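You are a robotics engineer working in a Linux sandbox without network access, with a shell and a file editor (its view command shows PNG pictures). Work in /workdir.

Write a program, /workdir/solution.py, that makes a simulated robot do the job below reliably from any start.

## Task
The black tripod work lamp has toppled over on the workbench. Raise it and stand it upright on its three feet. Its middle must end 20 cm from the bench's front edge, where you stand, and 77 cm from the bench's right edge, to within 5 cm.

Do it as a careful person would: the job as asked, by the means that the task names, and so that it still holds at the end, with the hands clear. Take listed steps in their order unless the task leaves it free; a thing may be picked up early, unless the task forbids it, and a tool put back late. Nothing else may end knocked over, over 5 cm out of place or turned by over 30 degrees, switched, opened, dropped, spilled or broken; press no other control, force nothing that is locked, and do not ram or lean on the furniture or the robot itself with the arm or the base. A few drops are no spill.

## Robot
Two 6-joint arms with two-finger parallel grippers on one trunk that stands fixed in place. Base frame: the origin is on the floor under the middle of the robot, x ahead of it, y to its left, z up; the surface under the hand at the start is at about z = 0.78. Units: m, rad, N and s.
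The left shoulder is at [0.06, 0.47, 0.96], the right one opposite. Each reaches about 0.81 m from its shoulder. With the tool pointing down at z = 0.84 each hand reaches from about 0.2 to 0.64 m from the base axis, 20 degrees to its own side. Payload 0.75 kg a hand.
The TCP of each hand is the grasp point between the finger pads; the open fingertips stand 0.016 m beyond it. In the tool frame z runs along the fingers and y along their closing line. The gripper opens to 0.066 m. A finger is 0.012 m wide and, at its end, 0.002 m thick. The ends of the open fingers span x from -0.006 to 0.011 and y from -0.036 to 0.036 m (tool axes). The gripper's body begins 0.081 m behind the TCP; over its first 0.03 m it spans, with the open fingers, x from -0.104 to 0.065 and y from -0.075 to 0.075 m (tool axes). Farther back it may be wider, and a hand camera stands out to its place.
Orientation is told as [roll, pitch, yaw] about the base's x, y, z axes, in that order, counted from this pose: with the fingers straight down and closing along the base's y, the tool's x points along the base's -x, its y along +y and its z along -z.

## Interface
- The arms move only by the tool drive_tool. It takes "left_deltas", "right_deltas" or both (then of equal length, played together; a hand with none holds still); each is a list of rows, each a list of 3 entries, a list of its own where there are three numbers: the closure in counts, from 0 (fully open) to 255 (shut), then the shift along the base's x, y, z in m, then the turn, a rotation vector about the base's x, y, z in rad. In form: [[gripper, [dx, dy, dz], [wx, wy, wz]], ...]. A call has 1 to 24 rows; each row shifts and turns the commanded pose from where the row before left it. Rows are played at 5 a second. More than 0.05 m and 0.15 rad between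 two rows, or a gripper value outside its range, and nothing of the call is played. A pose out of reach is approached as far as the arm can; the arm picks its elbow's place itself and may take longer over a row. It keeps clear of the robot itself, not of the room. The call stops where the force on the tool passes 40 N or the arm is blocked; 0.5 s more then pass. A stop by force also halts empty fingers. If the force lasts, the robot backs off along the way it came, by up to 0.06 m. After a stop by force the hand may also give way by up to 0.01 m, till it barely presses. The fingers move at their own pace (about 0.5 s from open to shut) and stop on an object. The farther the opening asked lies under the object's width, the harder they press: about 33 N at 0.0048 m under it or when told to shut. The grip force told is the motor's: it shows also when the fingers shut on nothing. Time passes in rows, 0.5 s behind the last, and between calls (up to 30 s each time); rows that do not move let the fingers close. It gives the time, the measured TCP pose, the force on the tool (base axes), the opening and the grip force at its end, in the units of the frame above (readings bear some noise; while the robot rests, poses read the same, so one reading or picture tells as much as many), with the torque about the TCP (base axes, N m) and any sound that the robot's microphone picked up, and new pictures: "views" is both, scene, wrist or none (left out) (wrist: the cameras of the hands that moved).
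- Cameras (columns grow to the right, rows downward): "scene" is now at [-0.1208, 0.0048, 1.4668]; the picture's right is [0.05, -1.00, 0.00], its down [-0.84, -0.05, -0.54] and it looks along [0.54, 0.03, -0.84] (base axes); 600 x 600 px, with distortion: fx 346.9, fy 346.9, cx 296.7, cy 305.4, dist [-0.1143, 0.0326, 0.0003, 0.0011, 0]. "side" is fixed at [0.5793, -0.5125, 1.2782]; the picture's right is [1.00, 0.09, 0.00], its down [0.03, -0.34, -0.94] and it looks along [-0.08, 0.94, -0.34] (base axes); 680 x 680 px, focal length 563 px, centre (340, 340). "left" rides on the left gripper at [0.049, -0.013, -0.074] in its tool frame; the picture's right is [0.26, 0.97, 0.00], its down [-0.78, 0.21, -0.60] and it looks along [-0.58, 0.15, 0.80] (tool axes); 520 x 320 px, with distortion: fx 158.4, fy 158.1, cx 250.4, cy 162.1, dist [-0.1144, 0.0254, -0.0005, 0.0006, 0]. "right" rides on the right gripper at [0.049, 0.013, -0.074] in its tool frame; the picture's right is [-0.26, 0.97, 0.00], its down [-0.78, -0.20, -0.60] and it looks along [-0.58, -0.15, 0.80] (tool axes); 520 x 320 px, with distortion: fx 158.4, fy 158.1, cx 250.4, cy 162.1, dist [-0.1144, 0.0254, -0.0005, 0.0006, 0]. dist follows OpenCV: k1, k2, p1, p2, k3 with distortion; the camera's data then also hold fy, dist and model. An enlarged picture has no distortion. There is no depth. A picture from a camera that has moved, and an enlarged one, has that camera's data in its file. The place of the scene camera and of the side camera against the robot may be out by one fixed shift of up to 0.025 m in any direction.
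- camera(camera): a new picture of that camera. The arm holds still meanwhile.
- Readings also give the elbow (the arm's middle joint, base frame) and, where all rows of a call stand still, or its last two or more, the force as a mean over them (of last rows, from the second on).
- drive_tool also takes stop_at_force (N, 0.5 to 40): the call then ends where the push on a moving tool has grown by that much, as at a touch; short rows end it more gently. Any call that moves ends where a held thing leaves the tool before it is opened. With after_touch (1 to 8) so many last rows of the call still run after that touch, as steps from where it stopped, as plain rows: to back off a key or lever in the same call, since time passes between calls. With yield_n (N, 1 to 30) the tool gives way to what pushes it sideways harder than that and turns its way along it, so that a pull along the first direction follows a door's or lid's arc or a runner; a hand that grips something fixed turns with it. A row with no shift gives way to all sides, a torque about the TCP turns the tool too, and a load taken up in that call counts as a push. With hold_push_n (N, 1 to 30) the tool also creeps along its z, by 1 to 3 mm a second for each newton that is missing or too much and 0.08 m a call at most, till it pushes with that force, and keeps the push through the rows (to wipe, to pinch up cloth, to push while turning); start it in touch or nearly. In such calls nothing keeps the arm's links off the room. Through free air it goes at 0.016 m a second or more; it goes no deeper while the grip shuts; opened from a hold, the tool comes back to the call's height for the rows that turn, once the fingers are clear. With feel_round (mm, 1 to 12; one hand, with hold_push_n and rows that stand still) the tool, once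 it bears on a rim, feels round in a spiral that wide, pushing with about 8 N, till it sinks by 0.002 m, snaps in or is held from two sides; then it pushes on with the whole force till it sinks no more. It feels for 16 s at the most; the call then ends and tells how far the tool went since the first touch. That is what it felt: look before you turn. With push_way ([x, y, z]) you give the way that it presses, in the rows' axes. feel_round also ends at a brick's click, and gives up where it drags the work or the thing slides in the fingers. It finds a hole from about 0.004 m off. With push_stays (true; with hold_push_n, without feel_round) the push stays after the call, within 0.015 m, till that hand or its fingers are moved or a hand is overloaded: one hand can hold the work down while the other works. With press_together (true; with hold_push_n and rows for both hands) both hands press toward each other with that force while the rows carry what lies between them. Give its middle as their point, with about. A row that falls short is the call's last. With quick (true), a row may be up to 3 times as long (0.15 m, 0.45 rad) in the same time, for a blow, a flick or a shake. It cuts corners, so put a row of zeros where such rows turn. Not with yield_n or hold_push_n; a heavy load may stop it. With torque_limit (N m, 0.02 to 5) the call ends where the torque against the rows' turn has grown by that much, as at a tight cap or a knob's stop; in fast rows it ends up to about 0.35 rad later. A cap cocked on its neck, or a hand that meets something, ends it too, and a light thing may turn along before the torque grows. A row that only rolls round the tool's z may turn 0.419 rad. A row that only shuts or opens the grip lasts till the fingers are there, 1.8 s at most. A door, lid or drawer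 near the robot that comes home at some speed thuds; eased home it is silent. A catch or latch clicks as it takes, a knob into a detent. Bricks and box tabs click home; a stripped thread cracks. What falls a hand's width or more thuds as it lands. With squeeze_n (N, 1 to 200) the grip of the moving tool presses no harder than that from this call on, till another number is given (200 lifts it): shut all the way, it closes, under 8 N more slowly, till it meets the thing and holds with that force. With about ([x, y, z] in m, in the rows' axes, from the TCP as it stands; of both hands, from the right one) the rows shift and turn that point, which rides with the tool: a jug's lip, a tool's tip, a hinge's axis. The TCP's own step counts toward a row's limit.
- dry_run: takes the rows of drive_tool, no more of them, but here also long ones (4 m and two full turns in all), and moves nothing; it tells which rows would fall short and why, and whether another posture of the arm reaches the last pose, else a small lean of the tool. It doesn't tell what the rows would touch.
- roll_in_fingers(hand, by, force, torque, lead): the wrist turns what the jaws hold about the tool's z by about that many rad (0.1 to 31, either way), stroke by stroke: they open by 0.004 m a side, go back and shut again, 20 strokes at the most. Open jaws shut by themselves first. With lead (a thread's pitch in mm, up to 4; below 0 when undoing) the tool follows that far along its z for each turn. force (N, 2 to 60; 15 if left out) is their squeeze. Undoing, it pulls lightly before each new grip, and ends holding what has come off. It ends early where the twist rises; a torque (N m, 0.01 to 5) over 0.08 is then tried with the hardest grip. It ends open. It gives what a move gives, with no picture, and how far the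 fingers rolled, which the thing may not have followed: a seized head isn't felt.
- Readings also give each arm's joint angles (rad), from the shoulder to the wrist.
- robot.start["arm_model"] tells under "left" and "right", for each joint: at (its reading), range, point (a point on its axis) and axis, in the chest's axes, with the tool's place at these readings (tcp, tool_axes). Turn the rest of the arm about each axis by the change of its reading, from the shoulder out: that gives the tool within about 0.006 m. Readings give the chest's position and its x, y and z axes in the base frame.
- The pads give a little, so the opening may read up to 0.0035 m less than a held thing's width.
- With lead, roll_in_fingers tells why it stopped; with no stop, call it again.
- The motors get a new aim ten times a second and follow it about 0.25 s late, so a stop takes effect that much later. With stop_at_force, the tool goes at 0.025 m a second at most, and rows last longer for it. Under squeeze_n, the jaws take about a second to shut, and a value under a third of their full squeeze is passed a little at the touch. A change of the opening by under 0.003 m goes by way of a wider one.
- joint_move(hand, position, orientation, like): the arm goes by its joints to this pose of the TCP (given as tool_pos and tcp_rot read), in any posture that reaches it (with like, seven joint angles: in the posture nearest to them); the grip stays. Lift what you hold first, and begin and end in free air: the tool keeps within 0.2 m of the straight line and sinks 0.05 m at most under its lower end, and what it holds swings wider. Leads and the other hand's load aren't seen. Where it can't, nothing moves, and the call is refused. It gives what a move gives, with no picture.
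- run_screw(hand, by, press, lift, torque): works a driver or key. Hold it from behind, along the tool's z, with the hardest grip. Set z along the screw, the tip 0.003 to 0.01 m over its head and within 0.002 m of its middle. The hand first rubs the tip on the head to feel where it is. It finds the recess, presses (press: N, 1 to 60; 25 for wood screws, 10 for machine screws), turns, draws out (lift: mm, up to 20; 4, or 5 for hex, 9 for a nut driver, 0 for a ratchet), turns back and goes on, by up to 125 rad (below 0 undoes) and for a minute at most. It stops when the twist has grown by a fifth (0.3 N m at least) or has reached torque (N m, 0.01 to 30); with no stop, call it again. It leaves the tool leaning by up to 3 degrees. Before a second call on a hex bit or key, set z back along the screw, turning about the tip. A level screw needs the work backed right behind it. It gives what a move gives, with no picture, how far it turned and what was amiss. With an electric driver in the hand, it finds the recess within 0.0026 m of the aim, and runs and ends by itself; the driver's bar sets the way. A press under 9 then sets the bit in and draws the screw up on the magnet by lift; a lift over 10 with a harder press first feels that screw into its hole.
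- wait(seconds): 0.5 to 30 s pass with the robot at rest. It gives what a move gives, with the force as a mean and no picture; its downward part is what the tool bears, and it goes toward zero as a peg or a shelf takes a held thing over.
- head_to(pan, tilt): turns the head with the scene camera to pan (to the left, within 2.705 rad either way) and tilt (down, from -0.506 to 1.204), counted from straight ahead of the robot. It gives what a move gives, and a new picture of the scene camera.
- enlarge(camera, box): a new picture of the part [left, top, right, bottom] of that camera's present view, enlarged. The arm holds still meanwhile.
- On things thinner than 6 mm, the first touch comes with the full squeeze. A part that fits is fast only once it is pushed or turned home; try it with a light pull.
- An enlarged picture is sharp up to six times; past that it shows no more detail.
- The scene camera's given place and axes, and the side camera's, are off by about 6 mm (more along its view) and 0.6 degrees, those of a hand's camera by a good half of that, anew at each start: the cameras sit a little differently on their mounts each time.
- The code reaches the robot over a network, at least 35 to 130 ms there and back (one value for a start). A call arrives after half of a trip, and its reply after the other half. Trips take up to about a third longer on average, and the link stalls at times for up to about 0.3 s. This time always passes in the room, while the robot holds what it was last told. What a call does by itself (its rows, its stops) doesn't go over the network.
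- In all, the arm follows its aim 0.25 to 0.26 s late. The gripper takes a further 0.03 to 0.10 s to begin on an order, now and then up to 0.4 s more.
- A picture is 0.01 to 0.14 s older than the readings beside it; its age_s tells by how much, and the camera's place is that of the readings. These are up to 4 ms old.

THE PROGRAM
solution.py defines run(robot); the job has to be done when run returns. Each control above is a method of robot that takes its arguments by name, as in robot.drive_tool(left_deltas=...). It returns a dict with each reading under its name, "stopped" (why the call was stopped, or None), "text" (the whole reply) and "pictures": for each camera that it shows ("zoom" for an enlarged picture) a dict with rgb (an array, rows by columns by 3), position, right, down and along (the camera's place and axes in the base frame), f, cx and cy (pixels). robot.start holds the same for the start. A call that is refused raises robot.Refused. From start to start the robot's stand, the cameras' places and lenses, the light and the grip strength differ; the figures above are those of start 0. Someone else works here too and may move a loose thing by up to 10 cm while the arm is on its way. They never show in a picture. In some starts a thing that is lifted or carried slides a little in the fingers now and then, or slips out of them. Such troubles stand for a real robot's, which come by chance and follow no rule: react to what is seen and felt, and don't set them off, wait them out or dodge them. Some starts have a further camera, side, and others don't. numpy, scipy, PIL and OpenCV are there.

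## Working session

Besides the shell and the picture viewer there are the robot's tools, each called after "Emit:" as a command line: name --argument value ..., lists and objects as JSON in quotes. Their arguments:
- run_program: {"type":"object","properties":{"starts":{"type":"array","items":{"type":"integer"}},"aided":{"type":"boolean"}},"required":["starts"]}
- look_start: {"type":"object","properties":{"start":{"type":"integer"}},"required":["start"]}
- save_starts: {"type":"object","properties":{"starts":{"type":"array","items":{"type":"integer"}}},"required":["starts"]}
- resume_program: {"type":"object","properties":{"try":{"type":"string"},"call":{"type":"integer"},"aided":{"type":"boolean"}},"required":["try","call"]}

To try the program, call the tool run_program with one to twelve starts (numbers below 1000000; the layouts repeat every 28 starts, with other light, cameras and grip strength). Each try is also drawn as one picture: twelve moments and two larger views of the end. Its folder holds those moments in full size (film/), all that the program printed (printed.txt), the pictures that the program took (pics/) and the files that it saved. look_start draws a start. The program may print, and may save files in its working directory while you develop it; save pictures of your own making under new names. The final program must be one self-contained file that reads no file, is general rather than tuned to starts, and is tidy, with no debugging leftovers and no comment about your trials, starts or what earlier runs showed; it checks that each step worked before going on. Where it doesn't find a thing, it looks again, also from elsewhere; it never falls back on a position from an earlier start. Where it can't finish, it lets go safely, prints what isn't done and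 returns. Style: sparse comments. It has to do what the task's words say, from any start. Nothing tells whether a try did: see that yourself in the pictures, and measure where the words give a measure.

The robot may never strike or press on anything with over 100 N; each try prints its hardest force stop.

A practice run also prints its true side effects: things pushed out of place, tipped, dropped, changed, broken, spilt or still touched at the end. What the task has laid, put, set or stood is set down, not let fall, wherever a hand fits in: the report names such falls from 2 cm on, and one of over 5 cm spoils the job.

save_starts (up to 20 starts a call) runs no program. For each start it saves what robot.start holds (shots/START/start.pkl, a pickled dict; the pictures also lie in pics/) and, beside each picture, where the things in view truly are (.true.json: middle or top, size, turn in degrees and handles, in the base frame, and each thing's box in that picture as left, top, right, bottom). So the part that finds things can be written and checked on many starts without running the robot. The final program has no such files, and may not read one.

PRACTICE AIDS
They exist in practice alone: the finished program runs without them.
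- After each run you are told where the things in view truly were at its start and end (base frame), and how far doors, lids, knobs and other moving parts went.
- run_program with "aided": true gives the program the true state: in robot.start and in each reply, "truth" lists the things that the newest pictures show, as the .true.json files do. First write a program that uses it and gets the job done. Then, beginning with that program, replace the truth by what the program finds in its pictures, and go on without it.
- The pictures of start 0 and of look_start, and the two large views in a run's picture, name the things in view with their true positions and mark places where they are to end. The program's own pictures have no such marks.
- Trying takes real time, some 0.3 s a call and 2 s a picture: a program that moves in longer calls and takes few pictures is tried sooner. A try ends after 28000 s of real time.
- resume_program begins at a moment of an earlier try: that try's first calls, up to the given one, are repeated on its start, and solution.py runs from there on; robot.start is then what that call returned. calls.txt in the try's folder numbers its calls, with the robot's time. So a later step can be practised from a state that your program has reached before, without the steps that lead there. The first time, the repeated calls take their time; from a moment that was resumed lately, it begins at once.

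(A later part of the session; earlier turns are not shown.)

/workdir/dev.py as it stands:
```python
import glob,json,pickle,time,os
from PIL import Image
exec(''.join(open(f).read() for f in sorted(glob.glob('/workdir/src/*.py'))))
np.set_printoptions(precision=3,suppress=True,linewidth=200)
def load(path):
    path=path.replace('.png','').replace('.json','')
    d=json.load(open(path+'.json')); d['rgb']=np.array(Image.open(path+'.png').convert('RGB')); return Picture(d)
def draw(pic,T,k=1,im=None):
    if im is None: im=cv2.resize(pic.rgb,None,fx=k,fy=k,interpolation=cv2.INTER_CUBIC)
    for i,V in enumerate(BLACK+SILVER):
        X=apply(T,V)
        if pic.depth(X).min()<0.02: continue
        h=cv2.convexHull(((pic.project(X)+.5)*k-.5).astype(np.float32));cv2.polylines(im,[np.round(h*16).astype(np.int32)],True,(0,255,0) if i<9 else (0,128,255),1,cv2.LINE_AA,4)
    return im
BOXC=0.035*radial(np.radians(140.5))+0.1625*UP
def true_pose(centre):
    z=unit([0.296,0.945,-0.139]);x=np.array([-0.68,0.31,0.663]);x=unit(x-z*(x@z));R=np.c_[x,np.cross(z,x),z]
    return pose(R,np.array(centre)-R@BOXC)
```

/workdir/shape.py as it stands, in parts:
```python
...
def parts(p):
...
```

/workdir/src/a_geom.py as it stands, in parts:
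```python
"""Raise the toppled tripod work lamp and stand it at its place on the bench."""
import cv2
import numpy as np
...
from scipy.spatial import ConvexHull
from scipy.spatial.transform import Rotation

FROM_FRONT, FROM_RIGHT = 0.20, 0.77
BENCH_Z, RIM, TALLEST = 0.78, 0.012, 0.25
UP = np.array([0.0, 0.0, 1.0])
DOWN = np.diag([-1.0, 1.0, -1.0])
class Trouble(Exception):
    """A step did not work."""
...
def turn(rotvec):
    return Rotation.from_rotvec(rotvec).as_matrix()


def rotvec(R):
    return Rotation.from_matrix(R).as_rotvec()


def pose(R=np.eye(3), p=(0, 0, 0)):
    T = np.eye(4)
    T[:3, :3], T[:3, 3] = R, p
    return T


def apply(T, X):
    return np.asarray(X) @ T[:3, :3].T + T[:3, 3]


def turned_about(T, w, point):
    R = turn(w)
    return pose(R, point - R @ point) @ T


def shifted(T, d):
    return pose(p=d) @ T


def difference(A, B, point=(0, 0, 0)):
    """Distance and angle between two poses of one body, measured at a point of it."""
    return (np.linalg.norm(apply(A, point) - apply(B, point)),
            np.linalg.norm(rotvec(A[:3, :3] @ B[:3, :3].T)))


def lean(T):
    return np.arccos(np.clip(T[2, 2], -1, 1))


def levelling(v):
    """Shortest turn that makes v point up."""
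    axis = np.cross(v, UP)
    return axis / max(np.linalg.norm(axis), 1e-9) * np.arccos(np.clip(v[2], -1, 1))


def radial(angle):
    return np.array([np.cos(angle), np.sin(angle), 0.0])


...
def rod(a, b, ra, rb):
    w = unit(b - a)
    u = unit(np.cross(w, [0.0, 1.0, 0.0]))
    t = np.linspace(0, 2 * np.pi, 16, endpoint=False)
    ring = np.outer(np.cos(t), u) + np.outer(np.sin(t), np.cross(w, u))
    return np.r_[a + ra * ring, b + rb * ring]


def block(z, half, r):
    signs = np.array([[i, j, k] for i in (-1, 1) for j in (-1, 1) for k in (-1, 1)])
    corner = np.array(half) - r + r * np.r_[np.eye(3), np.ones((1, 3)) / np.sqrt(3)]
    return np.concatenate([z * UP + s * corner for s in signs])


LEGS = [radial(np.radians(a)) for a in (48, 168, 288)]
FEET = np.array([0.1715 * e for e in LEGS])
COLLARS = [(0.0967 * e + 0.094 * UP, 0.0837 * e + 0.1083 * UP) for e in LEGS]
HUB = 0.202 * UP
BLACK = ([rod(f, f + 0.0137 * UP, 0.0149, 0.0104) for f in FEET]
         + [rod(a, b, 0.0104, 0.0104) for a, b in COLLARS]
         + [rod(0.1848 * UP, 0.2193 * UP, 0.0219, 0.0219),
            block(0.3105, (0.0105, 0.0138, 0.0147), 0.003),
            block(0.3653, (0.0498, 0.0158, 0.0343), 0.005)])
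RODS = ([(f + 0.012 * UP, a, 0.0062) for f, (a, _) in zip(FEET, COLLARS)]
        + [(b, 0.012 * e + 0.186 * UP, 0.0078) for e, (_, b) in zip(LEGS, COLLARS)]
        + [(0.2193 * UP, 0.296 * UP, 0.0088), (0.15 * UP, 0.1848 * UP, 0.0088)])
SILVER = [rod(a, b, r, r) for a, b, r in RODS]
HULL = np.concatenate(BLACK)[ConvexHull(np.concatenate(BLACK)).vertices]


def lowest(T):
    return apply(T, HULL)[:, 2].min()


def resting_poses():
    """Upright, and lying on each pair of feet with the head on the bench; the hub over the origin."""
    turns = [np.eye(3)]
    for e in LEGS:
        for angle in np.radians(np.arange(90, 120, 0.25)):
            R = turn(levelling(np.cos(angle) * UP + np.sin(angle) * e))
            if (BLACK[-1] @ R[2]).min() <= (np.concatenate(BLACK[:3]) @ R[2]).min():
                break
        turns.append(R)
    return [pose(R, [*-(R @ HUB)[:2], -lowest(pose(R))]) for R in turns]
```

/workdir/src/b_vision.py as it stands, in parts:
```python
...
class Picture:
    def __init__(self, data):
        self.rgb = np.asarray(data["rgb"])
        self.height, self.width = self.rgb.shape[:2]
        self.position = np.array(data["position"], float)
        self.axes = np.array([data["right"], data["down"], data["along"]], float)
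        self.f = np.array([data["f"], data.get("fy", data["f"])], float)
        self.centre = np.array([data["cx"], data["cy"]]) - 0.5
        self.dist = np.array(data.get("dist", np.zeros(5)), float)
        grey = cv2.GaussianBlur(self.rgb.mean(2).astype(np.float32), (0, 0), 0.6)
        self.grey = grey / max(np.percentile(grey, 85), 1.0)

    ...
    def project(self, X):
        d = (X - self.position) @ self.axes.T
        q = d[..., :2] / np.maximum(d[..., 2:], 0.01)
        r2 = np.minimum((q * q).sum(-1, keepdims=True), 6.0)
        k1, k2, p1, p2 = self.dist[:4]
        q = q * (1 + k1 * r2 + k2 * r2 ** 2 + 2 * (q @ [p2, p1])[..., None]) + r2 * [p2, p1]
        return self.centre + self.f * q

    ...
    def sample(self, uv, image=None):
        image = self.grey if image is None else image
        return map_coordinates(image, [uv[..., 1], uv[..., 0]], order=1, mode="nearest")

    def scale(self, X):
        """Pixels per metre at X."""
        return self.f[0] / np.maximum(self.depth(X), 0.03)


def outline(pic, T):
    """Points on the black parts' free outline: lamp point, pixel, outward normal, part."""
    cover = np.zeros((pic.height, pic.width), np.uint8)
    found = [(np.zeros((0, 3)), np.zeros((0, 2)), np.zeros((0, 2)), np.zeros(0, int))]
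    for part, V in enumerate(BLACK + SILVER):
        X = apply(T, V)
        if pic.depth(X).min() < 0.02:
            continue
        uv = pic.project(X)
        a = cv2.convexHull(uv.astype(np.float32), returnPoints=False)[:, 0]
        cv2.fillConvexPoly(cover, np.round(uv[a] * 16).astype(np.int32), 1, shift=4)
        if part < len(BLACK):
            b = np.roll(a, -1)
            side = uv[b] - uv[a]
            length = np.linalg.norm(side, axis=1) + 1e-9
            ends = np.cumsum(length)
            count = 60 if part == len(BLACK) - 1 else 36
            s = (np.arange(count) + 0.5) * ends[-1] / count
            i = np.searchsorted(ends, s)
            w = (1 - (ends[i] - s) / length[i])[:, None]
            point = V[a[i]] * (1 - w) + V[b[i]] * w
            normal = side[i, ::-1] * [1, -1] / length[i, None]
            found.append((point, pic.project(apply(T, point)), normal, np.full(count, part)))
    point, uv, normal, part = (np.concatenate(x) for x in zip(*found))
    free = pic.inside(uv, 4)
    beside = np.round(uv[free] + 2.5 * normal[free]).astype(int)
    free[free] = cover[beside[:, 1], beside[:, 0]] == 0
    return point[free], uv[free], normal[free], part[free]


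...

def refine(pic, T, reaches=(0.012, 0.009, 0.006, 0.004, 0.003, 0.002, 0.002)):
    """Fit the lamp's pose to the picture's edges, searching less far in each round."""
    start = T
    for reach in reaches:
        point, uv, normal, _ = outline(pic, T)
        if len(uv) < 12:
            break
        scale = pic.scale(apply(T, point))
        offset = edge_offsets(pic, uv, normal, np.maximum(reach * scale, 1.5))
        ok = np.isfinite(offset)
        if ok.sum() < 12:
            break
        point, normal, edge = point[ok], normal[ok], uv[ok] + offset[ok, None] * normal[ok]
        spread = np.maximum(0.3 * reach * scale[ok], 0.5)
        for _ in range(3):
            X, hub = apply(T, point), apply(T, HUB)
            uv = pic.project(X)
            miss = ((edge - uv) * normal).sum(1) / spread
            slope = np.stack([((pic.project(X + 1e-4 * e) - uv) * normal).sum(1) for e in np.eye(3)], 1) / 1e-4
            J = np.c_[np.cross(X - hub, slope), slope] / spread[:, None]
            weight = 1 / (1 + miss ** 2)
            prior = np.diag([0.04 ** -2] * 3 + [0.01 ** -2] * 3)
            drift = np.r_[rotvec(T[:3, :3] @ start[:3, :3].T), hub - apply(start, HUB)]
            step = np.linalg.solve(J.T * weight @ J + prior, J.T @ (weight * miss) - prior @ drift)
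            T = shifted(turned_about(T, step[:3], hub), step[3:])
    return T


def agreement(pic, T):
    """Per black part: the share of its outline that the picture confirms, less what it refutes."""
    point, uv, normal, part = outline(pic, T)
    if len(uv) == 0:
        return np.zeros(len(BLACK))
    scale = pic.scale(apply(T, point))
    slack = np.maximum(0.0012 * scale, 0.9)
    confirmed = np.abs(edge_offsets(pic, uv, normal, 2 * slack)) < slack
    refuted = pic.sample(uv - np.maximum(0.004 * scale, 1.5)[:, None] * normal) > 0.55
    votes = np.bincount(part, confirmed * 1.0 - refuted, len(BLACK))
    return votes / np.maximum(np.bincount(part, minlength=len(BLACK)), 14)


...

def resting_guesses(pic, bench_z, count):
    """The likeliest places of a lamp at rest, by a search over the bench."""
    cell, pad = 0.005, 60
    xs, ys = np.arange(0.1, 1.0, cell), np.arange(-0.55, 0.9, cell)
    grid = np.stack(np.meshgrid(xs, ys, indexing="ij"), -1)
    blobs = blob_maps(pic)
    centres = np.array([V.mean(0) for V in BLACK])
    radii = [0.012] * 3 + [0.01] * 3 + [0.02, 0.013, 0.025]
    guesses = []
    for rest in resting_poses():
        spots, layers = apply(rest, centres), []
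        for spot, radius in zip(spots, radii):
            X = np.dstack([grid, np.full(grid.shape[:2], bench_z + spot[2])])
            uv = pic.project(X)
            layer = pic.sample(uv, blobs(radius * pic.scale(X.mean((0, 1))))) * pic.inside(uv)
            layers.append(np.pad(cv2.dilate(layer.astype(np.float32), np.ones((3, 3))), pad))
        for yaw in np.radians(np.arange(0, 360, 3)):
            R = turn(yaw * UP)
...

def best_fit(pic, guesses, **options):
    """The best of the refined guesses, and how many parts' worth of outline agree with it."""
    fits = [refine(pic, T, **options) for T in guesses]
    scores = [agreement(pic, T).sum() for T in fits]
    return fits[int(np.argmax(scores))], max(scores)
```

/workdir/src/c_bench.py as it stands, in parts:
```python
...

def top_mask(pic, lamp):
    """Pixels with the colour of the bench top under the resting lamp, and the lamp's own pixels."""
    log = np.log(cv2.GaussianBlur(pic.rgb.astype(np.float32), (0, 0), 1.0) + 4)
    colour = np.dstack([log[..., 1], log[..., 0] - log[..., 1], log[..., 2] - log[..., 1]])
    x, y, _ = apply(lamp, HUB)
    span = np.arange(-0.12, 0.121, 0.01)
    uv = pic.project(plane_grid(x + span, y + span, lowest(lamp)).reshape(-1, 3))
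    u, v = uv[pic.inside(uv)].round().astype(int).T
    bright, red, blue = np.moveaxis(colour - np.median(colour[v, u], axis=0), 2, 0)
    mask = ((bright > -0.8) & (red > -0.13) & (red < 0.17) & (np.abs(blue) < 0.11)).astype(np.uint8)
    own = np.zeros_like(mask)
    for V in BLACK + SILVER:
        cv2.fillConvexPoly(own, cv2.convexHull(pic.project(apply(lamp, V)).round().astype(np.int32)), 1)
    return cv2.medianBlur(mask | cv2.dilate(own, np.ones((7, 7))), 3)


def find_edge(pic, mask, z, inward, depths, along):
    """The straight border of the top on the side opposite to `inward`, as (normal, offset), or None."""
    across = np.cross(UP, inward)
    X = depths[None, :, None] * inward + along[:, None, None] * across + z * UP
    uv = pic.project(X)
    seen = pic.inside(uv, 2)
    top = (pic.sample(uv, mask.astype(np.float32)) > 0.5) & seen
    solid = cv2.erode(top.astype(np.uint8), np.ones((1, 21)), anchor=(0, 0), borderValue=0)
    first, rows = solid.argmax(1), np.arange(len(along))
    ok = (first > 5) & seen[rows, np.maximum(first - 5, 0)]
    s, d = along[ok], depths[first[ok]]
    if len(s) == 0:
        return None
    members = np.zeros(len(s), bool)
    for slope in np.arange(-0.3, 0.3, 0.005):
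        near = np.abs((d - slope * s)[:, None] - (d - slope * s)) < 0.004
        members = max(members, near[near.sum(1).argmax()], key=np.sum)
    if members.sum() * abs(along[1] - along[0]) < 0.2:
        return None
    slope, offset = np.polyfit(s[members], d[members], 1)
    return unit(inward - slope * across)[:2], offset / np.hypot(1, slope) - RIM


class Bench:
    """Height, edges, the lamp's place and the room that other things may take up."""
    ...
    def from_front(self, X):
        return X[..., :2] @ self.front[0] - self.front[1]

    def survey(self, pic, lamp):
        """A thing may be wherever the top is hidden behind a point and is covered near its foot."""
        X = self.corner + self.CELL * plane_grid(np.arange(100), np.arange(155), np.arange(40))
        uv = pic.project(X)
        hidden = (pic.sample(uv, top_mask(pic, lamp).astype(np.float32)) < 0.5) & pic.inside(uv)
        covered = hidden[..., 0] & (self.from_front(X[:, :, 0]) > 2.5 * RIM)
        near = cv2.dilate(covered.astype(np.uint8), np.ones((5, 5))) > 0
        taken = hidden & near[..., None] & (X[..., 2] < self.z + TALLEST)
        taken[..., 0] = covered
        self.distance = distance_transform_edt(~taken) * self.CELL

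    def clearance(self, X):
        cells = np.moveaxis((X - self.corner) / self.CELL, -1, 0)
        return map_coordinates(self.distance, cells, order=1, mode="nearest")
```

View /workdir/v/a.png

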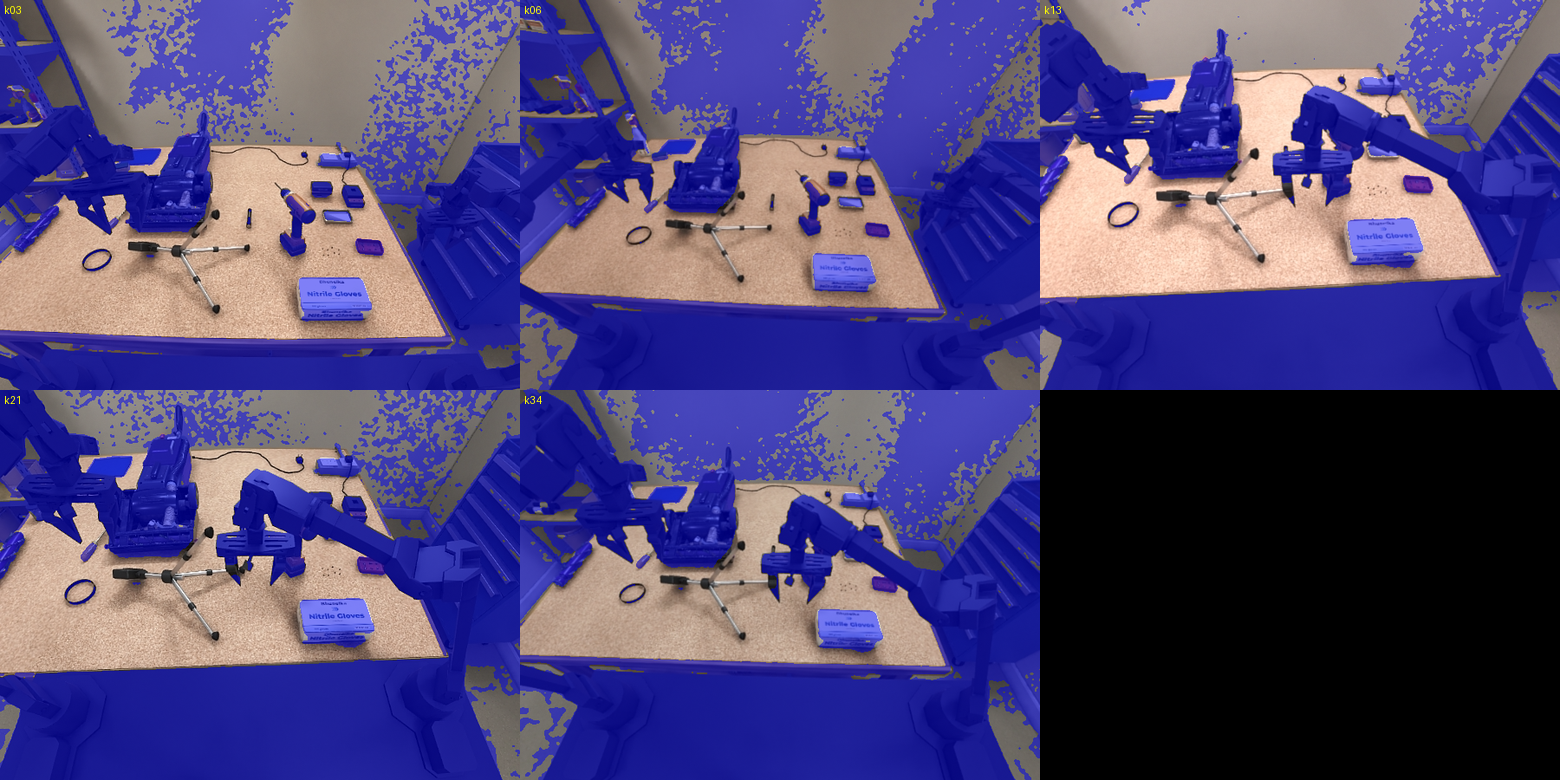

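```bash
cd /workdir; python3 - <<'E'
s=open('src/a_geom.py').read()
i=s.index("LEGS = [radial")
s=s[:i]+'''LEGS = [radial(np.radians(a)) for a in (48, 168, 288)]
FEET = np.array([0.1715 * e for e in LEGS])
COLLARS = [(0.0967 * e + 0.094 * UP, 0.0837 * e + 0.1083 * UP) for e in LEGS]
RODS = ([(f + 0.012 * UP, a, 0.0062) for f, (a, _) in zip(FEET, COLLARS)]
        + [(b, 0.012 * e + 0.186 * UP, 0.0078) for e, (_, b) in zip(LEGS, COLLARS)]
        + [(0.2193 * UP, 0.296 * UP, 0.0088), (0.15 * UP, 0.1848 * UP, 0.0088)])
HUB, HINGE = 0.202 * UP, 0.3177 * UP
# Halfway between the column and the centre of a box round the three feet.
MIDDLE = 0.017 * radial(np.radians(140))
BLACK_PARTS = 9


class Shape:
    """The lamp with its head tipped by `nod`: convex parts (the black ones first), and balls that fill it."""

    def __init__(self, nod=0.0):
        self.nod = nod
        head = turned_about(pose(), [nod, 0, 0], HINGE)
        self.parts = ([rod(f, f + 0.0137 * UP, 0.0149, 0.0104) for f in FEET]
                      + [rod(a, b, 0.0104, 0.0104) for a, b in COLLARS]
                      + [rod(0.1848 * UP, 0.2193 * UP, 0.0219, 0.0219),
                         block(0.3105, (0.0105, 0.0138, 0.0147), 0.003),
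                         apply(head, block(0.3653, (0.0498, 0.0158, 0.0343), 0.005))]
                      + [rod(a, b, r, r) for a, b, r in RODS])
        points = np.concatenate(self.parts)
        self.hull = points[ConvexHull(points).vertices]
        self.balls = np.array(
            [[*p, r] for a, b, r in RODS for p in np.linspace(a, b, 7)]
            + [[*(f + 0.007 * UP), 0.015] for f in FEET] + [[*(a + b) / 2, 0.012] for a, b in COLLARS]
            + [[*HUB, 0.023], [*HINGE, 0.018]]
            + [[*apply(head, [x, 0, z]), 0.021] for x in (-0.034, 0, 0.034) for z in (0.348, 0.383)])

    def lowest(self, T):
        return apply(T, self.hull)[:, 2].min()

    def resting_poses(self):
        """Upright, and lying on each pair of feet and the head; the hub over the origin."""
        turns, feet = [np.eye(3)], np.concatenate(self.parts[:3])
        for e in LEGS:
            for angle in np.radians(np.arange(85, 120, 0.25)):
                R = turn(levelling(np.cos(angle) * UP + np.sin(angle) * e))
                if (self.parts[BLACK_PARTS - 1] @ R[2]).min() <= (feet @ R[2]).min():
                    break
            turns.append(R)
        return [pose(R, [*-(R @ HUB)[:2], -self.lowest(pose(R))]) for R in turns]


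SHAPES = [Shape(nod) for nod in np.radians(np.arange(0, 51, 5))]


'''
s=s.replace("def radial(angle):",'''def gap(a, b):
    """Least distance between two sets of balls (x, y, z, radius)."""
    a, b = a.reshape(-1, 4), b.reshape(-1, 4)
    return (cdist(a[:, :3], b[:, :3]) - a[:, 3:] - b[:, 3]).min()


def carried(balls, poses):
    """The balls at each of the poses."""
    poses = np.asarray(poses).reshape(-1, 4, 4)
    centres = balls[:, :3] @ poses[:, :3, :3].transpose(0, 2, 1) + poses[:, None, :3, 3]
    return np.dstack([centres, np.broadcast_to(balls[:, 3], centres.shape[:2])])


def radial(angle):''').replace("from scipy.spatial.transform","from scipy.spatial.distance import cdist\nfrom scipy.spatial.transform")
open('src/a_geom.py','w').write(s)

s=open('src/b_vision.py').read()
s=s.replace("def __init__(self, data):","def __init__(self, data, shift=0.0):").replace('np.array(data["position"], float)','np.array(data["position"], float) + shift')
s=s.replace("def outline(pic, T):","def outline(pic, shape, T):").replace("enumerate(BLACK + SILVER)","enumerate(shape.parts)").replace("len(BLACK)","BLACK_PARTS").replace("outline(pic, T)","outline(pic, shape, T)")
s=s.replace("def refine(pic, T, reaches=(0.012, 0.009, 0.006, 0.004, 0.003, 0.002, 0.002)):","def refine(pic, shape, T, doubt=(0.05, 0.012)):")
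s=s.replace('''searching less far in each round."""
    start = T
    for reach in reaches:''','''starting within about `doubt` (rad, m) of it."""
    start, prior = T, np.diag(np.repeat(doubt, 3) ** -2.0)
    for reach in (0.012, 0.009, 0.006, 0.004, 0.003, 0.002, 0.002):''')
s=s.replace("weight = 1 / (1 + miss ** 2)\n            prior = np.diag([0.04 ** -2] * 3 + [0.01 ** -2] * 3)\n","weight = 0.2 / (1 + miss ** 2)\n")
s=s.replace("def agreement(pic, T):","def agreement(pic, shape, T):")
s=s.replace("def resting_guesses(pic, bench_z, count):","def resting_guesses(pic, shape, bench_z, count=8):").replace("for V in BLACK])","for V in shape.parts[:BLACK_PARTS]])").replace("in resting_poses()","in shape.resting_poses()")
i=s.index("def best_fit")
s=s[:i]+'''def best_fit(pic, shape, guesses, enough=np.inf, **options):
    """The best of the refined guesses, and how many parts' worth of outline agree with it."""
    best, top = None, -np.inf
    for guess in guesses:
        T = refine(pic, shape, guess, **options)
        score = agreement(pic, shape, T).sum()
        if score > top:
            best, top = T, score
        if top >= enough:
            break
    return best, top


def best_shape(pic, shape, T):
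    """The head's tip that the picture shows; the present one unless another is clearly better."""
    return max(SHAPES, key=lambda s: agreement(pic, s, T)[-1] + 0.1 * (s is shape))


'''
open('src/b_vision.py','w').write(s)

s=open('src/c_bench.py').read()
s=s.replace("top_mask(pic, lamp)","top_mask(pic, shape, lamp)").replace("lowest(lamp)","shape.lowest(lamp)").replace("in BLACK + SILVER","in shape.parts").replace("def survey(self, pic, lamp)","def survey(self, pic, mask)")
s=s.replace("pic.sample(uv, top_mask(pic, shape, lamp).astype(np.float32))","pic.sample(uv, mask)").replace("pic.sample(uv, mask.astype(np.float32))","pic.sample(uv, mask)").replace("np.ones((7, 7))), 3)","np.ones((7, 7))), 3).astype(np.float32)")
s=s.replace('''    def clearance(self, X):
        cells = np.moveaxis((X - self.corner) / self.CELL, -1, 0)
        return map_coordinates(self.distance, cells, order=1, mode="nearest")
''','''    def clearance(self, balls):
        cells = np.moveaxis((balls[..., :3] - self.corner) / self.CELL, -1, 0)
        return map_coordinates(self.distance, cells, order=1, mode="nearest") - balls[..., 3]

    def headroom(self, balls):
        """Height above the bench, or above the robot's own stand in front of it."""
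        floor = self.z + STAND_ABOVE_BENCH * (self.from_front(balls) < balls[..., 3] - 0.02)
        return balls[..., 2] - balls[..., 3] - floor
''')
open('src/c_bench.py','w').write(s)
s=open('src/a_geom.py').read()
s=s.replace("BENCH_Z, RIM, TALLEST = 0.78, 0.012, 0.25","BENCH_Z, RIM, TALLEST, STAND_ABOVE_BENCH = 0.78, 0.014, 0.25, 0.06")
open('src/a_geom.py','w').write(s)
E
cat > src/d_arm.py <<'E'
# ---------------------------------------------------------------- the arms

# The open hand as balls in the tool frame: fingers, rail, camera, bracket and wrist.
HAND = np.array([[0, s * y, z, r] for s in (-1, 1)
                 for y, z, r in ((0.037, 0.011, 0.005), (0.045, -0.02, 0.012), (0.054, -0.055, 0.02))]
                + [[x, y, -0.097, 0.016] for x in (-0.02, 0.015) for y in (-0.06, -0.03, 0, 0.03, 0.06)]
                + [[0.053, y, -0.083, 0.014] for y in (-0.013, 0.013)]
                + [[-0.075, 0, -0.106, 0.025], [-0.115, 0, -0.113, 0.032]]
                + [[0, 0, z, 0.042] for z in (-0.13, -0.165, -0.2)])


class Kinematics:
    """Waist, shoulder, elbow and a spherical wrist; angles as in the readings, less the fixed one."""
    MOVING = [0, 1, 3, 4, 5, 6]

    def __init__(self, model, chest):
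        point = np.array(model["point"]) + chest
        self.shoulder = point[1]
        self.upper = np.linalg.norm(point[3] - point[1])
        self.fore = np.linalg.norm(point[5] - point[3])
        self.hand = np.linalg.norm(np.array(model["tcp"]) + chest - point[5])
        self.sign = np.sign(model["axis"][0][2])
        heading = radial(self.sign * model["at"][0])
        self.bend = np.arctan2((point[3] - point[1]) @ heading, (point[3] - point[1])[2]) - model["at"][1]
        self.low, self.high = np.array(model["range"])[self.MOVING].T

    def forward(self, q):
        """For rows of joint angles: the tool's poses, and the hand and forearm as balls."""
        upper = Rotation.from_euler("ZY", np.c_[self.sign * q[:, 0], q[:, 1] + self.bend]).as_matrix()
        fore = Rotation.from_euler("ZY", np.c_[self.sign * q[:, 0], q[:, 1] + q[:, 2]]).as_matrix()
        elbow = self.shoulder + self.upper * upper[:, :, 2]
        tools = np.tile(np.eye(4), (len(q), 1, 1))
        tools[:, :3, :3] = fore @ Rotation.from_euler("ZYZ", q[:, 3:] * [self.sign, 1, self.sign]).as_matrix()
        tools[:, :3, 3] = elbow + self.fore * fore[:, :, 2] + self.hand * tools[:, :3, 2]
        links = elbow[:, None] + np.linspace(0, self.fore, 7)[:, None] * fore[:, None, :, 2]
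        return tools, np.hstack([carried(HAND, tools), np.dstack([links, np.full(links.shape[:2], 0.045)])])

    def inverse(self, tools):
        """Joint angles along a path of poses, elbow up and wrist bent forward; None if out of reach."""
        tools = np.asarray(tools)
        w = tools[:, :3, 3] - self.hand * tools[:, :3, 2] - self.shoulder
        d = np.linalg.norm(w, axis=1)
        if d.max() > self.upper + self.fore - 0.008 or np.hypot(w[:, 0], w[:, 1]).min() < 0.08:
            return None
        heading, slope = np.arctan2(w[:, 1], w[:, 0]), np.arccos(w[:, 2] / d)
        upper = slope - np.arccos((self.upper ** 2 + d * d - self.fore ** 2) / (2 * self.upper * d))
        fore = slope + np.arccos((self.fore ** 2 + d * d - self.upper ** 2) / (2 * self.fore * d))
        M = Rotation.from_euler("ZY", np.c_[heading, fore]).as_matrix().transpose(0, 2, 1) @ tools[:, :3, :3]
        q = np.c_[self.sign * heading, upper - self.bend, fore - upper + self.bend,
                  self.sign * np.arctan2(M[:, 1, 2], M[:, 0, 2]), np.arccos(np.clip(M[:, 2, 2], -1, 1)),
                  self.sign * np.arctan2(M[:, 2, 1], -M[:, 2, 0])]
        return np.unwrap(q, axis=0)

    def margin(self, q):
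        """Radians left to the nearest joint limit or to a straight wrist."""
        return -np.inf if q is None else min((q - self.low).min(), (self.high - q).min(), q[..., 4].min() - 0.2)


class Arm:
    """One arm, with all places given as the scene camera sees them."""

    def __init__(self, robot, hand):
        self.robot, self.hand, self.grip, self.reading = robot, hand, 0, robot.start
        self.model = Kinematics(robot.start["arm_model"][hand], np.array(robot.start["chest position"]))
        self.side = np.sign(self.model.shoulder[1])
        self.shift = np.zeros(3)

    def calibrate(self, change):
        self.shift = self.shift + change
        self.model.shoulder = self.model.shoulder + change

    def read(self, name):
        return np.array(self.reading[f"{self.hand}_{name}"])

    @property
    def tool(self):
        R = Rotation.from_euler("xyz", self.read("tcp_rot")).as_matrix() @ DOWN
        return pose(R, self.read("tool_pos") + self.shift)

    @property
    def joints(self):
        return self.read("joint angles")[Kinematics.MOVING]

    @property
    def park(self):
        return pose(DOWN, self.model.shoulder + [0.27, 0.03 * self.side, 0.2])

    def picture(self):
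        return Picture(self.robot.camera(camera=self.hand)["pictures"][self.hand], self.shift)

    def play(self, rows):
        for i in range(0, len(rows), 24):
            self.reading = self.robot.drive_tool(**{f"{self.hand}_deltas": rows[i:i + 24]})
            self.log()  # DEV
            if self.reading["stopped"]:
                raise Trouble(f"the {self.hand} arm was {self.reading['stopped']}")

    def follow(self, tools, step=0.03, angle=0.12):
        rows, last = [], self.tool
        for T in tools:
            d, w = T[:3, 3] - last[:3, 3], rotvec(T[:3, :3] @ last[:3, :3].T)
            n = max(int(np.ceil(max(np.linalg.norm(d) / step, np.linalg.norm(w) / angle))), 1)
            rows += [[self.grip, (d / n).tolist(), (w / n).tolist()]] * n
            last = T
        self.aim = last  # DEV
        self.play(rows)

    def nudge(self, d, step=0.01):
        self.follow([shifted(self.tool, d)], step)

    def set_grip(self, grip):
        self.grip = grip
        self.aim = self.tool  # DEV
        self.play([[grip, [0, 0, 0], [0, 0, 0]]] * 4)

    def log(self):  # DEV
        T = self.tool  # DEV
        print("  t", self.reading["time"], self.hand[0], T[:3, 3].round(3), "err", ((T - self.aim)[:3, 3] * 1000).round(), np.degrees(rotvec(T[:3, :3] @ self.aim[:3, :3].T)).round(), "F", self.read("force").round(), "w", self.read("grip_width"), "q", self.joints.round(1), self.reading["stopped"] or "")  # DEV


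E
cat > src/e_plan.py <<'E'
# ---------------------------------------------------------------- planning

CARRY_HEIGHT, HOVER, RETREAT, STAGES = 0.035, 0.15, 0.11, 12
Plan = namedtuple("Plan", "arm grasp path")


def backed(tool, distance):
    return tool @ pose(p=[0, 0, -distance])


def shortfall(value, wanted):
    return max(1 - value / wanted, 0.0) ** 2


def raising_path(shape, lamp, bench, place, yaw, lead):
    """Lamp poses from where it rests to upright at `place`, its lowest point just above the bench."""
    tilt, path = levelling(lamp[:3, 2]), []
    end = place - (turn(yaw * UP) @ turn(tilt) @ lamp[:3, :3] @ MIDDLE)[:2]
    for s in np.linspace(0, 1, STAGES + 1):
        R = turn(s ** (1 / lead) * yaw * UP) @ turn(s ** lead * tilt) @ lamp[:3, :3]
        T = pose(R, [*((1 - s) * lamp[:2, 3] + s * end), 0])
        path.append(shifted(T, (bench.z + CARRY_HEIGHT - shape.lowest(T)) * UP))
    return np.array(path)


def path_cost(shape, path, bench):
    """How near the lamp comes to other things, and its feet to the edge; None if too near."""
    landing = shifted(path[-1], -CARRY_HEIGHT * UP)
    edge = bench.from_front(apply(landing, FEET)).min() - 0.015
    room = bench.clearance(carried(shape.balls, [*path, landing])).min(1)
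    if edge < 0.015 or room[-1] < 0.005 or room[2:].min() < min(0.0, room[0]):
        return None
    return shortfall(edge, 0.07) + shortfall(room[2:].min(), 0.06) + shortfall(room[-1], 0.06)


def grasps(shape):
    """Tool poses across the hub in the lamp's frame, with the room that each leaves to the lamp."""
    for angle in np.radians(np.arange(3, 360, 7.5)):
        for x in (-UP, UP):
            z = -radial(angle)
            G = pose(np.c_[x, np.cross(z, x), z], HUB + 0.002 * UP + 0.003 * z)
            room = gap(carried(HAND[6:], [backed(G, d) for d in (0, 0.03, 0.06, 0.09)]), shape.balls)
            if room > 0.01:
                yield G, room


def best_plan(arms, shape, lamp, bench, place):
    """The arm, grasp and way up with the most room in the joints and on the bench, or None."""
    paths = []
    for lead in (1, 2):
        for yaw in np.radians(np.arange(-180, 180, 10)):
            path = raising_path(shape, lamp, bench, place, yaw, lead)
            cost = path_cost(shape, path, bench)
            if cost is not None:
                paths.append((cost + 0.1 * abs(yaw) + 0.05 * (lead - 1), path))
    paths.sort(key=lambda p: p[0])
    best, least = None, np.inf
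    for arm, (G, room) in product(arms, list(grasps(shape))):
        approach = [backed(lamp @ G, d) for d in (HOVER, HOVER / 2, 0)]
        if arm.model.margin(arm.model.inverse(approach)) < 0.05:
            continue
        for cost, path in paths:
            cost += shortfall(room, 0.03)
            if cost > least:
                break
            landing = shifted(path[-1] @ G, -CARRY_HEIGHT * UP)
            q = arm.model.inverse([*approach, *(path @ G), landing, backed(landing, RETREAT)])
            margin = arm.model.margin(q)
            if margin < 0.05:
                continue
            balls = arm.model.forward(q)[1]
            above, beside = bench.headroom(balls).min(), bench.clearance(balls).min()
            forearm = min(gap(b[len(HAND):], l) for b, l in zip(balls[3:], carried(shape.balls, path)))
            if min(above, beside, forearm) < 0.01:
                continue
            cost += (2 * shortfall(margin, 0.5) + shortfall(above, 0.04) + shortfall(beside, 0.05)
                     + shortfall(forearm, 0.04) + 0.3 * np.abs(np.diff(q, axis=0)).max())
            if cost < least:
                best, least = Plan(arm, G, path), cost
    return best


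def free_way(arm, target, bench, lamp_balls):
    """Tool poses to `target`, straight in joint space or by way of one posture that gives more room."""
    model, here = arm.model, arm.joints
    there = model.inverse([target])
    if there is None:
        raise Trouble("a pose is out of reach")
    detours = np.random.default_rng(0).normal([0, -0.25, -0.15, 0, 0, 0], [0.35, 0.3, 0.3, 0.3, 0.3, 0.3], (150, 6))
    middle = (here + there[0]) / 2
    best, least = None, np.inf
    for via in [middle, *(middle + detours)]:
        if via is not middle and model.margin(via) < 0.1:
            continue
        legs = [np.linspace(a, b, int(np.abs(b - a).max() / 0.08) + 2)[1:] for a, b in ((here, via), (via, there[0]))]
        q = np.concatenate(legs)
        tools, balls = model.forward(q)
        room = np.minimum(bench.headroom(balls), bench.clearance(balls)).min(1)
        room = np.minimum(room, [gap(b, lamp_balls) for b in balls])
        cost = 0.01 * len(q) + sum(shortfall(r, 0.09) for r in room) + 20 * shortfall(room.min(), 0.04)
        if cost < least:
            best, least = tools, cost
        if via is middle and room.min() > 0.07:
            break
    return best


E
cat > src/f_job.py <<'E'
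# ---------------------------------------------------------------- the job

GOOD_ENOUGH, TOLERANCE, ATTEMPTS = 0.02, 0.05, 8
HEAD_POSES = [(0.0, 0.85), (-0.3, 0.85), (0.3, 0.85), (0.0, 1.1)]


class Job:
    def __init__(self, robot):
        self.robot = robot
        self.arms = [Arm(robot, "left"), Arm(robot, "right")]
        self.shape, self.lamp, self.bench, self.view = SHAPES[0], None, None, None

    # -- looking

    def enlarged(self, T, margin=0.03):
        """A new, enlarged scene picture of the lamp at T."""
        X = apply(T, self.shape.hull)
        uv, size = self.view.project(X), np.array([self.view.width, self.view.height])
        half = min(np.ptp(uv, axis=0).max() / 2 + margin * self.view.scale(X).max(), size.min() / 2)
        centre = np.clip((uv.min(0) + uv.max(0)) / 2, half, size - half)
        box = [int(v) for v in np.r_[centre - half, centre + half]]
        return Picture(self.robot.enlarge(camera="scene", box=box)["pictures"]["zoom"])

    def search(self, pic):
        """The resting lamp in a picture as (shape, pose, score)."""
        z, best = self.bench.z if self.bench else BENCH_Z, (None, None, -np.inf)
        for shape in dict.fromkeys([self.shape, *SHAPES[::5]]):
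            T, score = best_fit(pic, shape, resting_guesses(pic, shape, z))
            best = max(best, (shape, T, score), key=lambda b: b[2])
            if best[2] > 4.5:
                break
        return best

    def confirm(self, shape, guesses):
        """Fit the lamp in an enlarged picture, and keep the result if the picture bears it out."""
        pic = self.enlarged(guesses[0], 0.05)
        T, _ = best_fit(pic, shape, guesses, enough=5.5)
        shape = best_shape(pic, shape, T)
        T, score = best_fit(pic, shape, [T])
        print("look", agreement(pic, shape, T).round(1), round(score, 1), "hub", apply(T, HUB).round(3), "lean", np.degrees(lean(T)).round(1), "yaw", np.degrees(np.arctan2(T[1, 2], T[0, 2])).round(), "nod", np.degrees(shape.nod).round(), "low", round(shape.lowest(T), 4))  # DEV
        if score < 3.5:
            return False
        self.shape, self.lamp = shape, T
        return True

    def look(self, head=HEAD_POSES[0]):
        self.view = Picture(self.robot.head_to(pan=head[0], tilt=head[1])["pictures"]["scene"])
        shape, T, score = self.search(self.view)
        return score > 1.5 and self.confirm(shape, [T])

    def find_lamp(self):
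        """With the arms parked: by the head's camera, else from above by the hands' cameras."""
        if any(self.look(head) for head in HEAD_POSES):
            return
        self.view = Picture(self.robot.head_to(pan=HEAD_POSES[0][0], tilt=HEAD_POSES[0][1])["pictures"]["scene"])
        for arm, inward in product(self.arms, (0.05, 0.25)):
            arm.follow([pose(turn([0, -0.4, 0]) @ DOWN, arm.model.shoulder + [0.25, 0, 0.32])])
            arm.nudge([0, -inward * arm.side, 0], 0.03)
            shape, T, score = self.search(arm.picture())
            arm.nudge([0, inward * arm.side, 0], 0.03)
            arm.follow([arm.park])
            near = [shifted(T, [i, j, 0]) for i, j in product((0, -0.02, 0.02), repeat=2)]
            if score > 2.5 and self.confirm(shape, near):
                return
        raise Trouble("the lamp is nowhere to be seen")

    def find_bench(self):
        """Measures the bench once, and the things on it each time."""
        mask = top_mask(self.view, self.shape, self.lamp)
        if self.bench is None:
            z, pic, top, front, right = self.shape.lowest(self.lamp), self.view, mask, None, None
            for pan, tilt in HEAD_POSES[1:] + HEAD_POSES[:1]:
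                front = front or find_edge(pic, top, z, radial(0), np.arange(0.05, 0.6, 0.002), np.arange(-0.5, 0.7, 0.01))
                right = right or find_edge(pic, top, z, radial(np.pi / 2), np.arange(-1.0, -0.2, 0.002), np.arange(-1.1, -0.25, 0.01))
                if front and right:
                    break
                pic = Picture(self.robot.head_to(pan=pan, tilt=tilt)["pictures"]["scene"])
                top = top_mask(pic, self.shape, self.lamp)
            else:
                raise Trouble("the bench's edges are not to be seen")
            self.bench = Bench(z, front, right)
            print("bench", z, front, right, self.bench.goal)  # DEV
            for arm in self.arms:
                arm.calibrate((z - BENCH_Z) * UP)
            self.bench.survey(self.view, mask)
            self.view = pic
        else:
            self.bench.survey(self.view, mask)

    def miss(self):
        """How far the lamp stands from its place; infinite unless it is on its three feet."""
        feet = apply(self.lamp, FEET)[:, 2] - self.bench.z
        if lean(self.lamp) > 0.06 or np.abs(feet).max() > 0.015:
            return np.inf
        return np.linalg.norm(apply(self.lamp, MIDDLE)[:2] - self.bench.goal)

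    # -- moving

    def travel(self, arm, target):
        arm.follow(free_way(arm, target, self.bench, carried(self.shape.balls, self.lamp)), 0.04, 0.14)

    def take_hold(self, arm, G):
        """Close in on the hub under the hand camera's guidance, and grip it. Returns the lamp's pose in the hand."""
        lamp = self.lamp
        self.travel(arm, backed(lamp @ G, HOVER))
        spread = [0, -0.015, 0.015, -0.03, 0.03]
        for distance in (0.09, 0.045, 0.015, 0.0, 0.0, 0.0, None):
            guesses = [shifted(lamp, arm.tool[:3, :2] @ d) for d in sorted(product(spread, repeat=2), key=np.linalg.norm)]
            pic = arm.picture()
            lamp, score = best_fit(pic, self.shape, guesses[:25 if distance == 0.09 else 9], enough=2.4)
            off = np.linalg.inv(arm.tool) @ lamp @ G
            print(" wrist", agreement(pic, self.shape, lamp).round(1), round(score, 1), "off", (off[:3, 3] * 1000).round(), np.degrees(rotvec(off[:3, :3])).round())  # DEV
            if score < 1.2:
                raise Trouble("the lamp is no longer where it was")
            if np.linalg.norm(off[:3, 3]) < (0.004 if distance is not None else 0.008):
                break
            if distance is None:
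                raise Trouble("the hand did not get to the hub")
            arm.follow([backed(lamp @ G, distance)], 0.012, 0.05)
        arm.set_grip(255)
        if abs(arm.read("grip_width") - 0.041) > 0.006:
            raise Trouble("the fingers did not close on the hub")
        held = np.linalg.inv(arm.tool) @ lamp
        held[1, 3] -= apply(held, HUB)[1]
        held = self.in_hand(arm, held)
        if not self.confirm(self.shape, [self.lamp, arm.tool @ held]):
            raise Trouble("the lamp is no longer where it was")
        arm.calibrate(apply(self.lamp, HUB) - apply(arm.tool @ held, HUB))
        print(" shift", arm.shift.round(4))  # DEV
        return held

    def in_hand(self, arm, held):
        """The lamp's pose in the tool frame, by the hand's camera; it may have slid or swung."""
        pic, tool = arm.picture(), arm.tool
        slides = (0, 0.012, -0.012) if arm.read("grip_width") > 0.03 else np.arange(-0.09, 0.091, 0.015)
        moves = sorted(product(slides, np.arange(-3, 4) * 0.15), key=lambda m: abs(m[0]) + 0.1 * abs(m[1]))
        guesses = [tool @ pose(turn([0, swing, 0])) @ held @ pose(p=slide * UP) for slide, swing in moves]
        T, score = best_fit(pic, self.shape, guesses, enough=1.6, doubt=(0.04, 0.006))
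        new = np.linalg.inv(tool) @ T
        print(" held", agreement(pic, self.shape, T).round(1), round(score, 1), "hub", (apply(new, HUB) * 1000).round(), "turn", np.degrees(rotvec(new[:3, :3] @ held[:3, :3].T)).round(1))  # DEV
        return new if score > 0.7 else held

    def observe(self, arm, held):
        """Updates the held lamp's pose from both cameras."""
        if arm.read("grip_width") < 0.008:
            raise Trouble("the lamp slipped out of the fingers")
        held = self.in_hand(arm, held)
        expected = arm.tool @ held
        pic = self.enlarged(expected)
        hub = apply(expected, HUB)
        guesses = [expected] + [turned_about(expected, s * 0.08 * e, hub) for e in np.eye(3) for s in (-1, 1)]
        T, score = best_fit(pic, self.shape, guesses, enough=3.0, doubt=(0.06, 0.005))
        self.lamp = T if score > 1.0 else expected
        print(" scene", agreement(pic, self.shape, T).round(1), round(score, 1), "diff", ((apply(T, HUB) - hub) * 1000).round(), np.degrees(rotvec(T[:3, :3] @ expected[:3, :3].T)).round(1), "lean", np.degrees(lean(T)).round(1), "low", round(self.shape.lowest(T) - self.bench.z, 3), "mid", (1000 * (apply(T, MIDDLE)[:2] - self.bench.goal)).round())  # DEV
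        return held

    def move_lamp(self, arm, poses):
        tools = np.asarray(poses) @ np.linalg.inv(self.lamp) @ arm.tool
        if arm.model.margin(arm.model.inverse([arm.tool, *tools])) < -0.05:
            raise Trouble("the arm cannot follow the way with this grip")
        arm.follow(tools, 0.015, 0.07)

    def lower(self, arm):
        """Down in small steps till the bench bears the lamp, then ease the push off."""
        step, stalled = 0.008, 0
        for _ in range(20):
            before = arm.tool[2, 3]
            arm.nudge(-step * UP, step / 2)
            stalled = stalled + 1 if before - arm.tool[2, 3] < 0.4 * step else 0
            push = arm.read("force")[2]
            if push > 24 or (stalled >= 2 and push > 10):
                arm.nudge(step * UP)
                return
        raise Trouble("the lamp did not touch down")

    def stand_up(self, plan):
        arm, path = plan.arm, plan.path
        held = self.take_hold(arm, plan.grasp)
        for _ in range(3):
            arm.nudge((self.bench.z + CARRY_HEIGHT + 0.005 - self.shape.lowest(self.lamp)) * UP)
            held = self.observe(arm, held)
            if self.shape.lowest(self.lamp) > self.bench.z + 0.02:
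                break
        for stage in np.split(path[1:], 4):
            self.move_lamp(arm, stage)
            held = self.observe(arm, held)
        above = shifted(path[-1], -0.01 * UP)
        for _ in range(3):
            for _ in range(3):
                self.move_lamp(arm, [above])
                held = self.observe(arm, held)
                if lean(self.lamp) < 0.04 and difference(self.lamp, above, HUB)[0] < 0.01:
                    break
            self.lower(arm)
            held = self.observe(arm, held)
            if lean(self.lamp) < 0.1 and self.shape.lowest(self.lamp) < self.bench.z + 0.012:
                return
        raise Trouble("the lamp does not come to stand level")

    def withdraw(self, arm):
        if arm.grip:
            arm.set_grip(0)
        arm.follow([backed(arm.tool, RETREAT)], 0.012)
        self.travel(arm, arm.park)

    def work(self):
        for arm in self.arms:
            arm.follow([shifted(arm.tool, max(arm.park[2, 3] - arm.tool[2, 3], 0) * UP), arm.park], 0.04)
        for attempt in range(ATTEMPTS + 1):
            self.find_lamp()
            self.find_bench()
            print("miss", self.miss())  # DEV
            if self.miss() < GOOD_ENOUGH or attempt == ATTEMPTS:
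                break
            plan = best_plan(self.arms, self.shape, self.lamp, self.bench, self.bench.goal)
            if plan is None:
                break
            print("plan", plan.arm.hand, (self.lamp @ plan.grasp)[:3, 2].round(2), plan.grasp[2, 0], (plan.path[-1] @ plan.grasp)[:3, 2].round(2), apply(plan.path[-1], FEET)[:, :2].round(2).tolist())  # DEV
            try:
                self.stand_up(plan)
            except Trouble as trouble:
                print(f"Trying again: {trouble}")
            self.withdraw(plan.arm)
        if self.miss() > TOLERANCE:
            raise Trouble("the lamp does not stand at its place")


def run(robot):
    job = Job(robot)
    try:
        job.work()
        print(f"Done: the lamp stands {100 * job.miss():.1f} cm from its place.")
    except Trouble as trouble:
        print(f"Not done: {trouble}.")
E
sed -i 's/^import cv2/from collections import namedtuple\nfrom itertools import product\n\nimport cv2/' src/a_geom.py
python3 - <<'E'
s=open('/workdir/dev.py').read()
s=s.replace("def draw(pic,T,k=1,im=None):","def draw(pic,T,k=1,im=None,shape=None):\n    shape=shape or SHAPES[0]").replace("enumerate(BLACK+SILVER)","enumerate(shape.parts)")
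open('/workdir/dev.py','w').write(s)
E
cat > t4.py <<'E'
from dev import *
class R: start=pickle.load(open('shots/3/start.pkl','rb'))
arms=[Arm(R,'left'),Arm(R,'right')];sh=SHAPES[0]
pic=load('runs/006_start0/pics/004_scene');T,sc=best_fit(pic,sh,resting_guesses(pic,sh,0.78));print(sc)
m=top_mask(pic,sh,T);z=sh.lowest(T)
f=find_edge(pic,m,z,radial(0),np.arange(0.05,0.6,0.002),np.arange(-0.5,0.7,0.01))
r=find_edge(pic,m,z,radial(np.pi/2),np.arange(-1,-0.2,0.002),np.arange(-1.1,-0.25,0.01))
B=Bench(z,f,r);B.survey(pic,m);print(f,r,B.goal)
print([(round(np.degrees(np.arctan2(-G[1,2],-G[0,2]))),G[2,0],round(r,3)) for G,r in grasps(sh)][:24])
t=time.time();p=best_plan(arms,sh,T,B,B.goal);print(time.time()-t)
print(p.arm.hand,(T@p.grasp)[:3,2],p.grasp[2,0],(p.path[-1]@p.grasp)[:3,2],apply(p.path[-1],FEET)[:,:2],p.arm.model.inverse(p.path@p.grasp).round(2))
h=(B.distance==0).sum(2);Image.fromarray(cv2.resize((h*10).astype(np.uint8)[::-1,::-1],None,fx=4,fy=4,interpolation=0)).save('v/a.png')
pickle.dump((z,f,r,B.distance,T),open('bench0.pkl','wb'))
E
python3 t4.py
```

```text
6.467036586601804
(array([ 1.   , -0.012]), np.float64(0.25364331066485013)) (array([0.005, 1.   ]), np.float64(-0.5796436743506278)) [0.456 0.188]
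[(3, np.float64(-1.0), np.float64(0.028)), (3, np.float64(1.0), np.float64(0.036)), (10, np.float64(-1.0), np.float64(0.022)), (10, np.float64(1.0), np.float64(0.024)), (18, np.float64(-1.0), np.float64(0.015)), (18, np.float64(1.0), np.float64(0.013)), (78, np.float64(-1.0), np.float64(0.015)), (78, np.float64(1.0), np.float64(0.013)), (86, np.float64(-1.0), np.float64(0.022)), (86, np.float64(1.0), np.float64(0.024)), (93, np.float64(-1.0), np.float64(0.029)), (93, np.float64(1.0), np.float64(0.036)), (101, np.float64(-1.0), np.float64(0.035)), (101, np.float64(1.0), np.float64(0.047)), (108, np.float64(-1.0), np.float64(0.041)), (108, np.float64(1.0), np.float64(0.056)), (115, np.float64(-1.0), np.float64(0.035)), (115, np.float64(1.0), np.float64(0.047)), (123, np.float64(-1.0), np.float64(0.029)), (123, np.float64(1.0), np.float64(0.036)), (130, np.float64(-1.0), np.float64(0.022)), (130, np.float64(1.0), np.float64(0.024)), (138, np.float64(-1.0), np.float64(0.015)), (138, np.float64(1.0), np.float64(0.013))]
0.29046177864074707
left [ 0.435 -0.256 -0.863] 1.0 [0.604 0.797 0.   ] [[0.418 0.019]
 [0.597 0.256]
 [0.302 0.293]] [[ 0.26  0.43  1.68  0.27  0.53 -1.78]
 [ 0.27  0.38  1.76  0.21  0.49 -1.69]
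 [ 0.27  0.33  1.81  0.11  0.49 -1.6 ]
 [ 0.29  0.28  1.84 -0.03  0.51 -1.47]
 [ 0.32  0.23  1.85 -0.2   0.57 -1.33]
 [ 0.37  0.18  1.85 -0.38  0.65 -1.19]
 [ 0.43  0.15  1.83 -0.55  0.78 -1.08]
 [ 0.52  0.14  1.8  -0.7   0.94 -1.  ]
 [ 0.62  0.16  1.75 -0.85  1.12 -0.94]
 [ 0.73  0.22  1.68 -0.98  1.32 -0.92]
 [ 0.85  0.33  1.6  -1.11  1.52 -0.93]
 [ 0.95  0.49  1.48 -1.24  1.73 -0.97]
 [ 1.03  0.71  1.33 -1.39  1.91 -1.07]]
```

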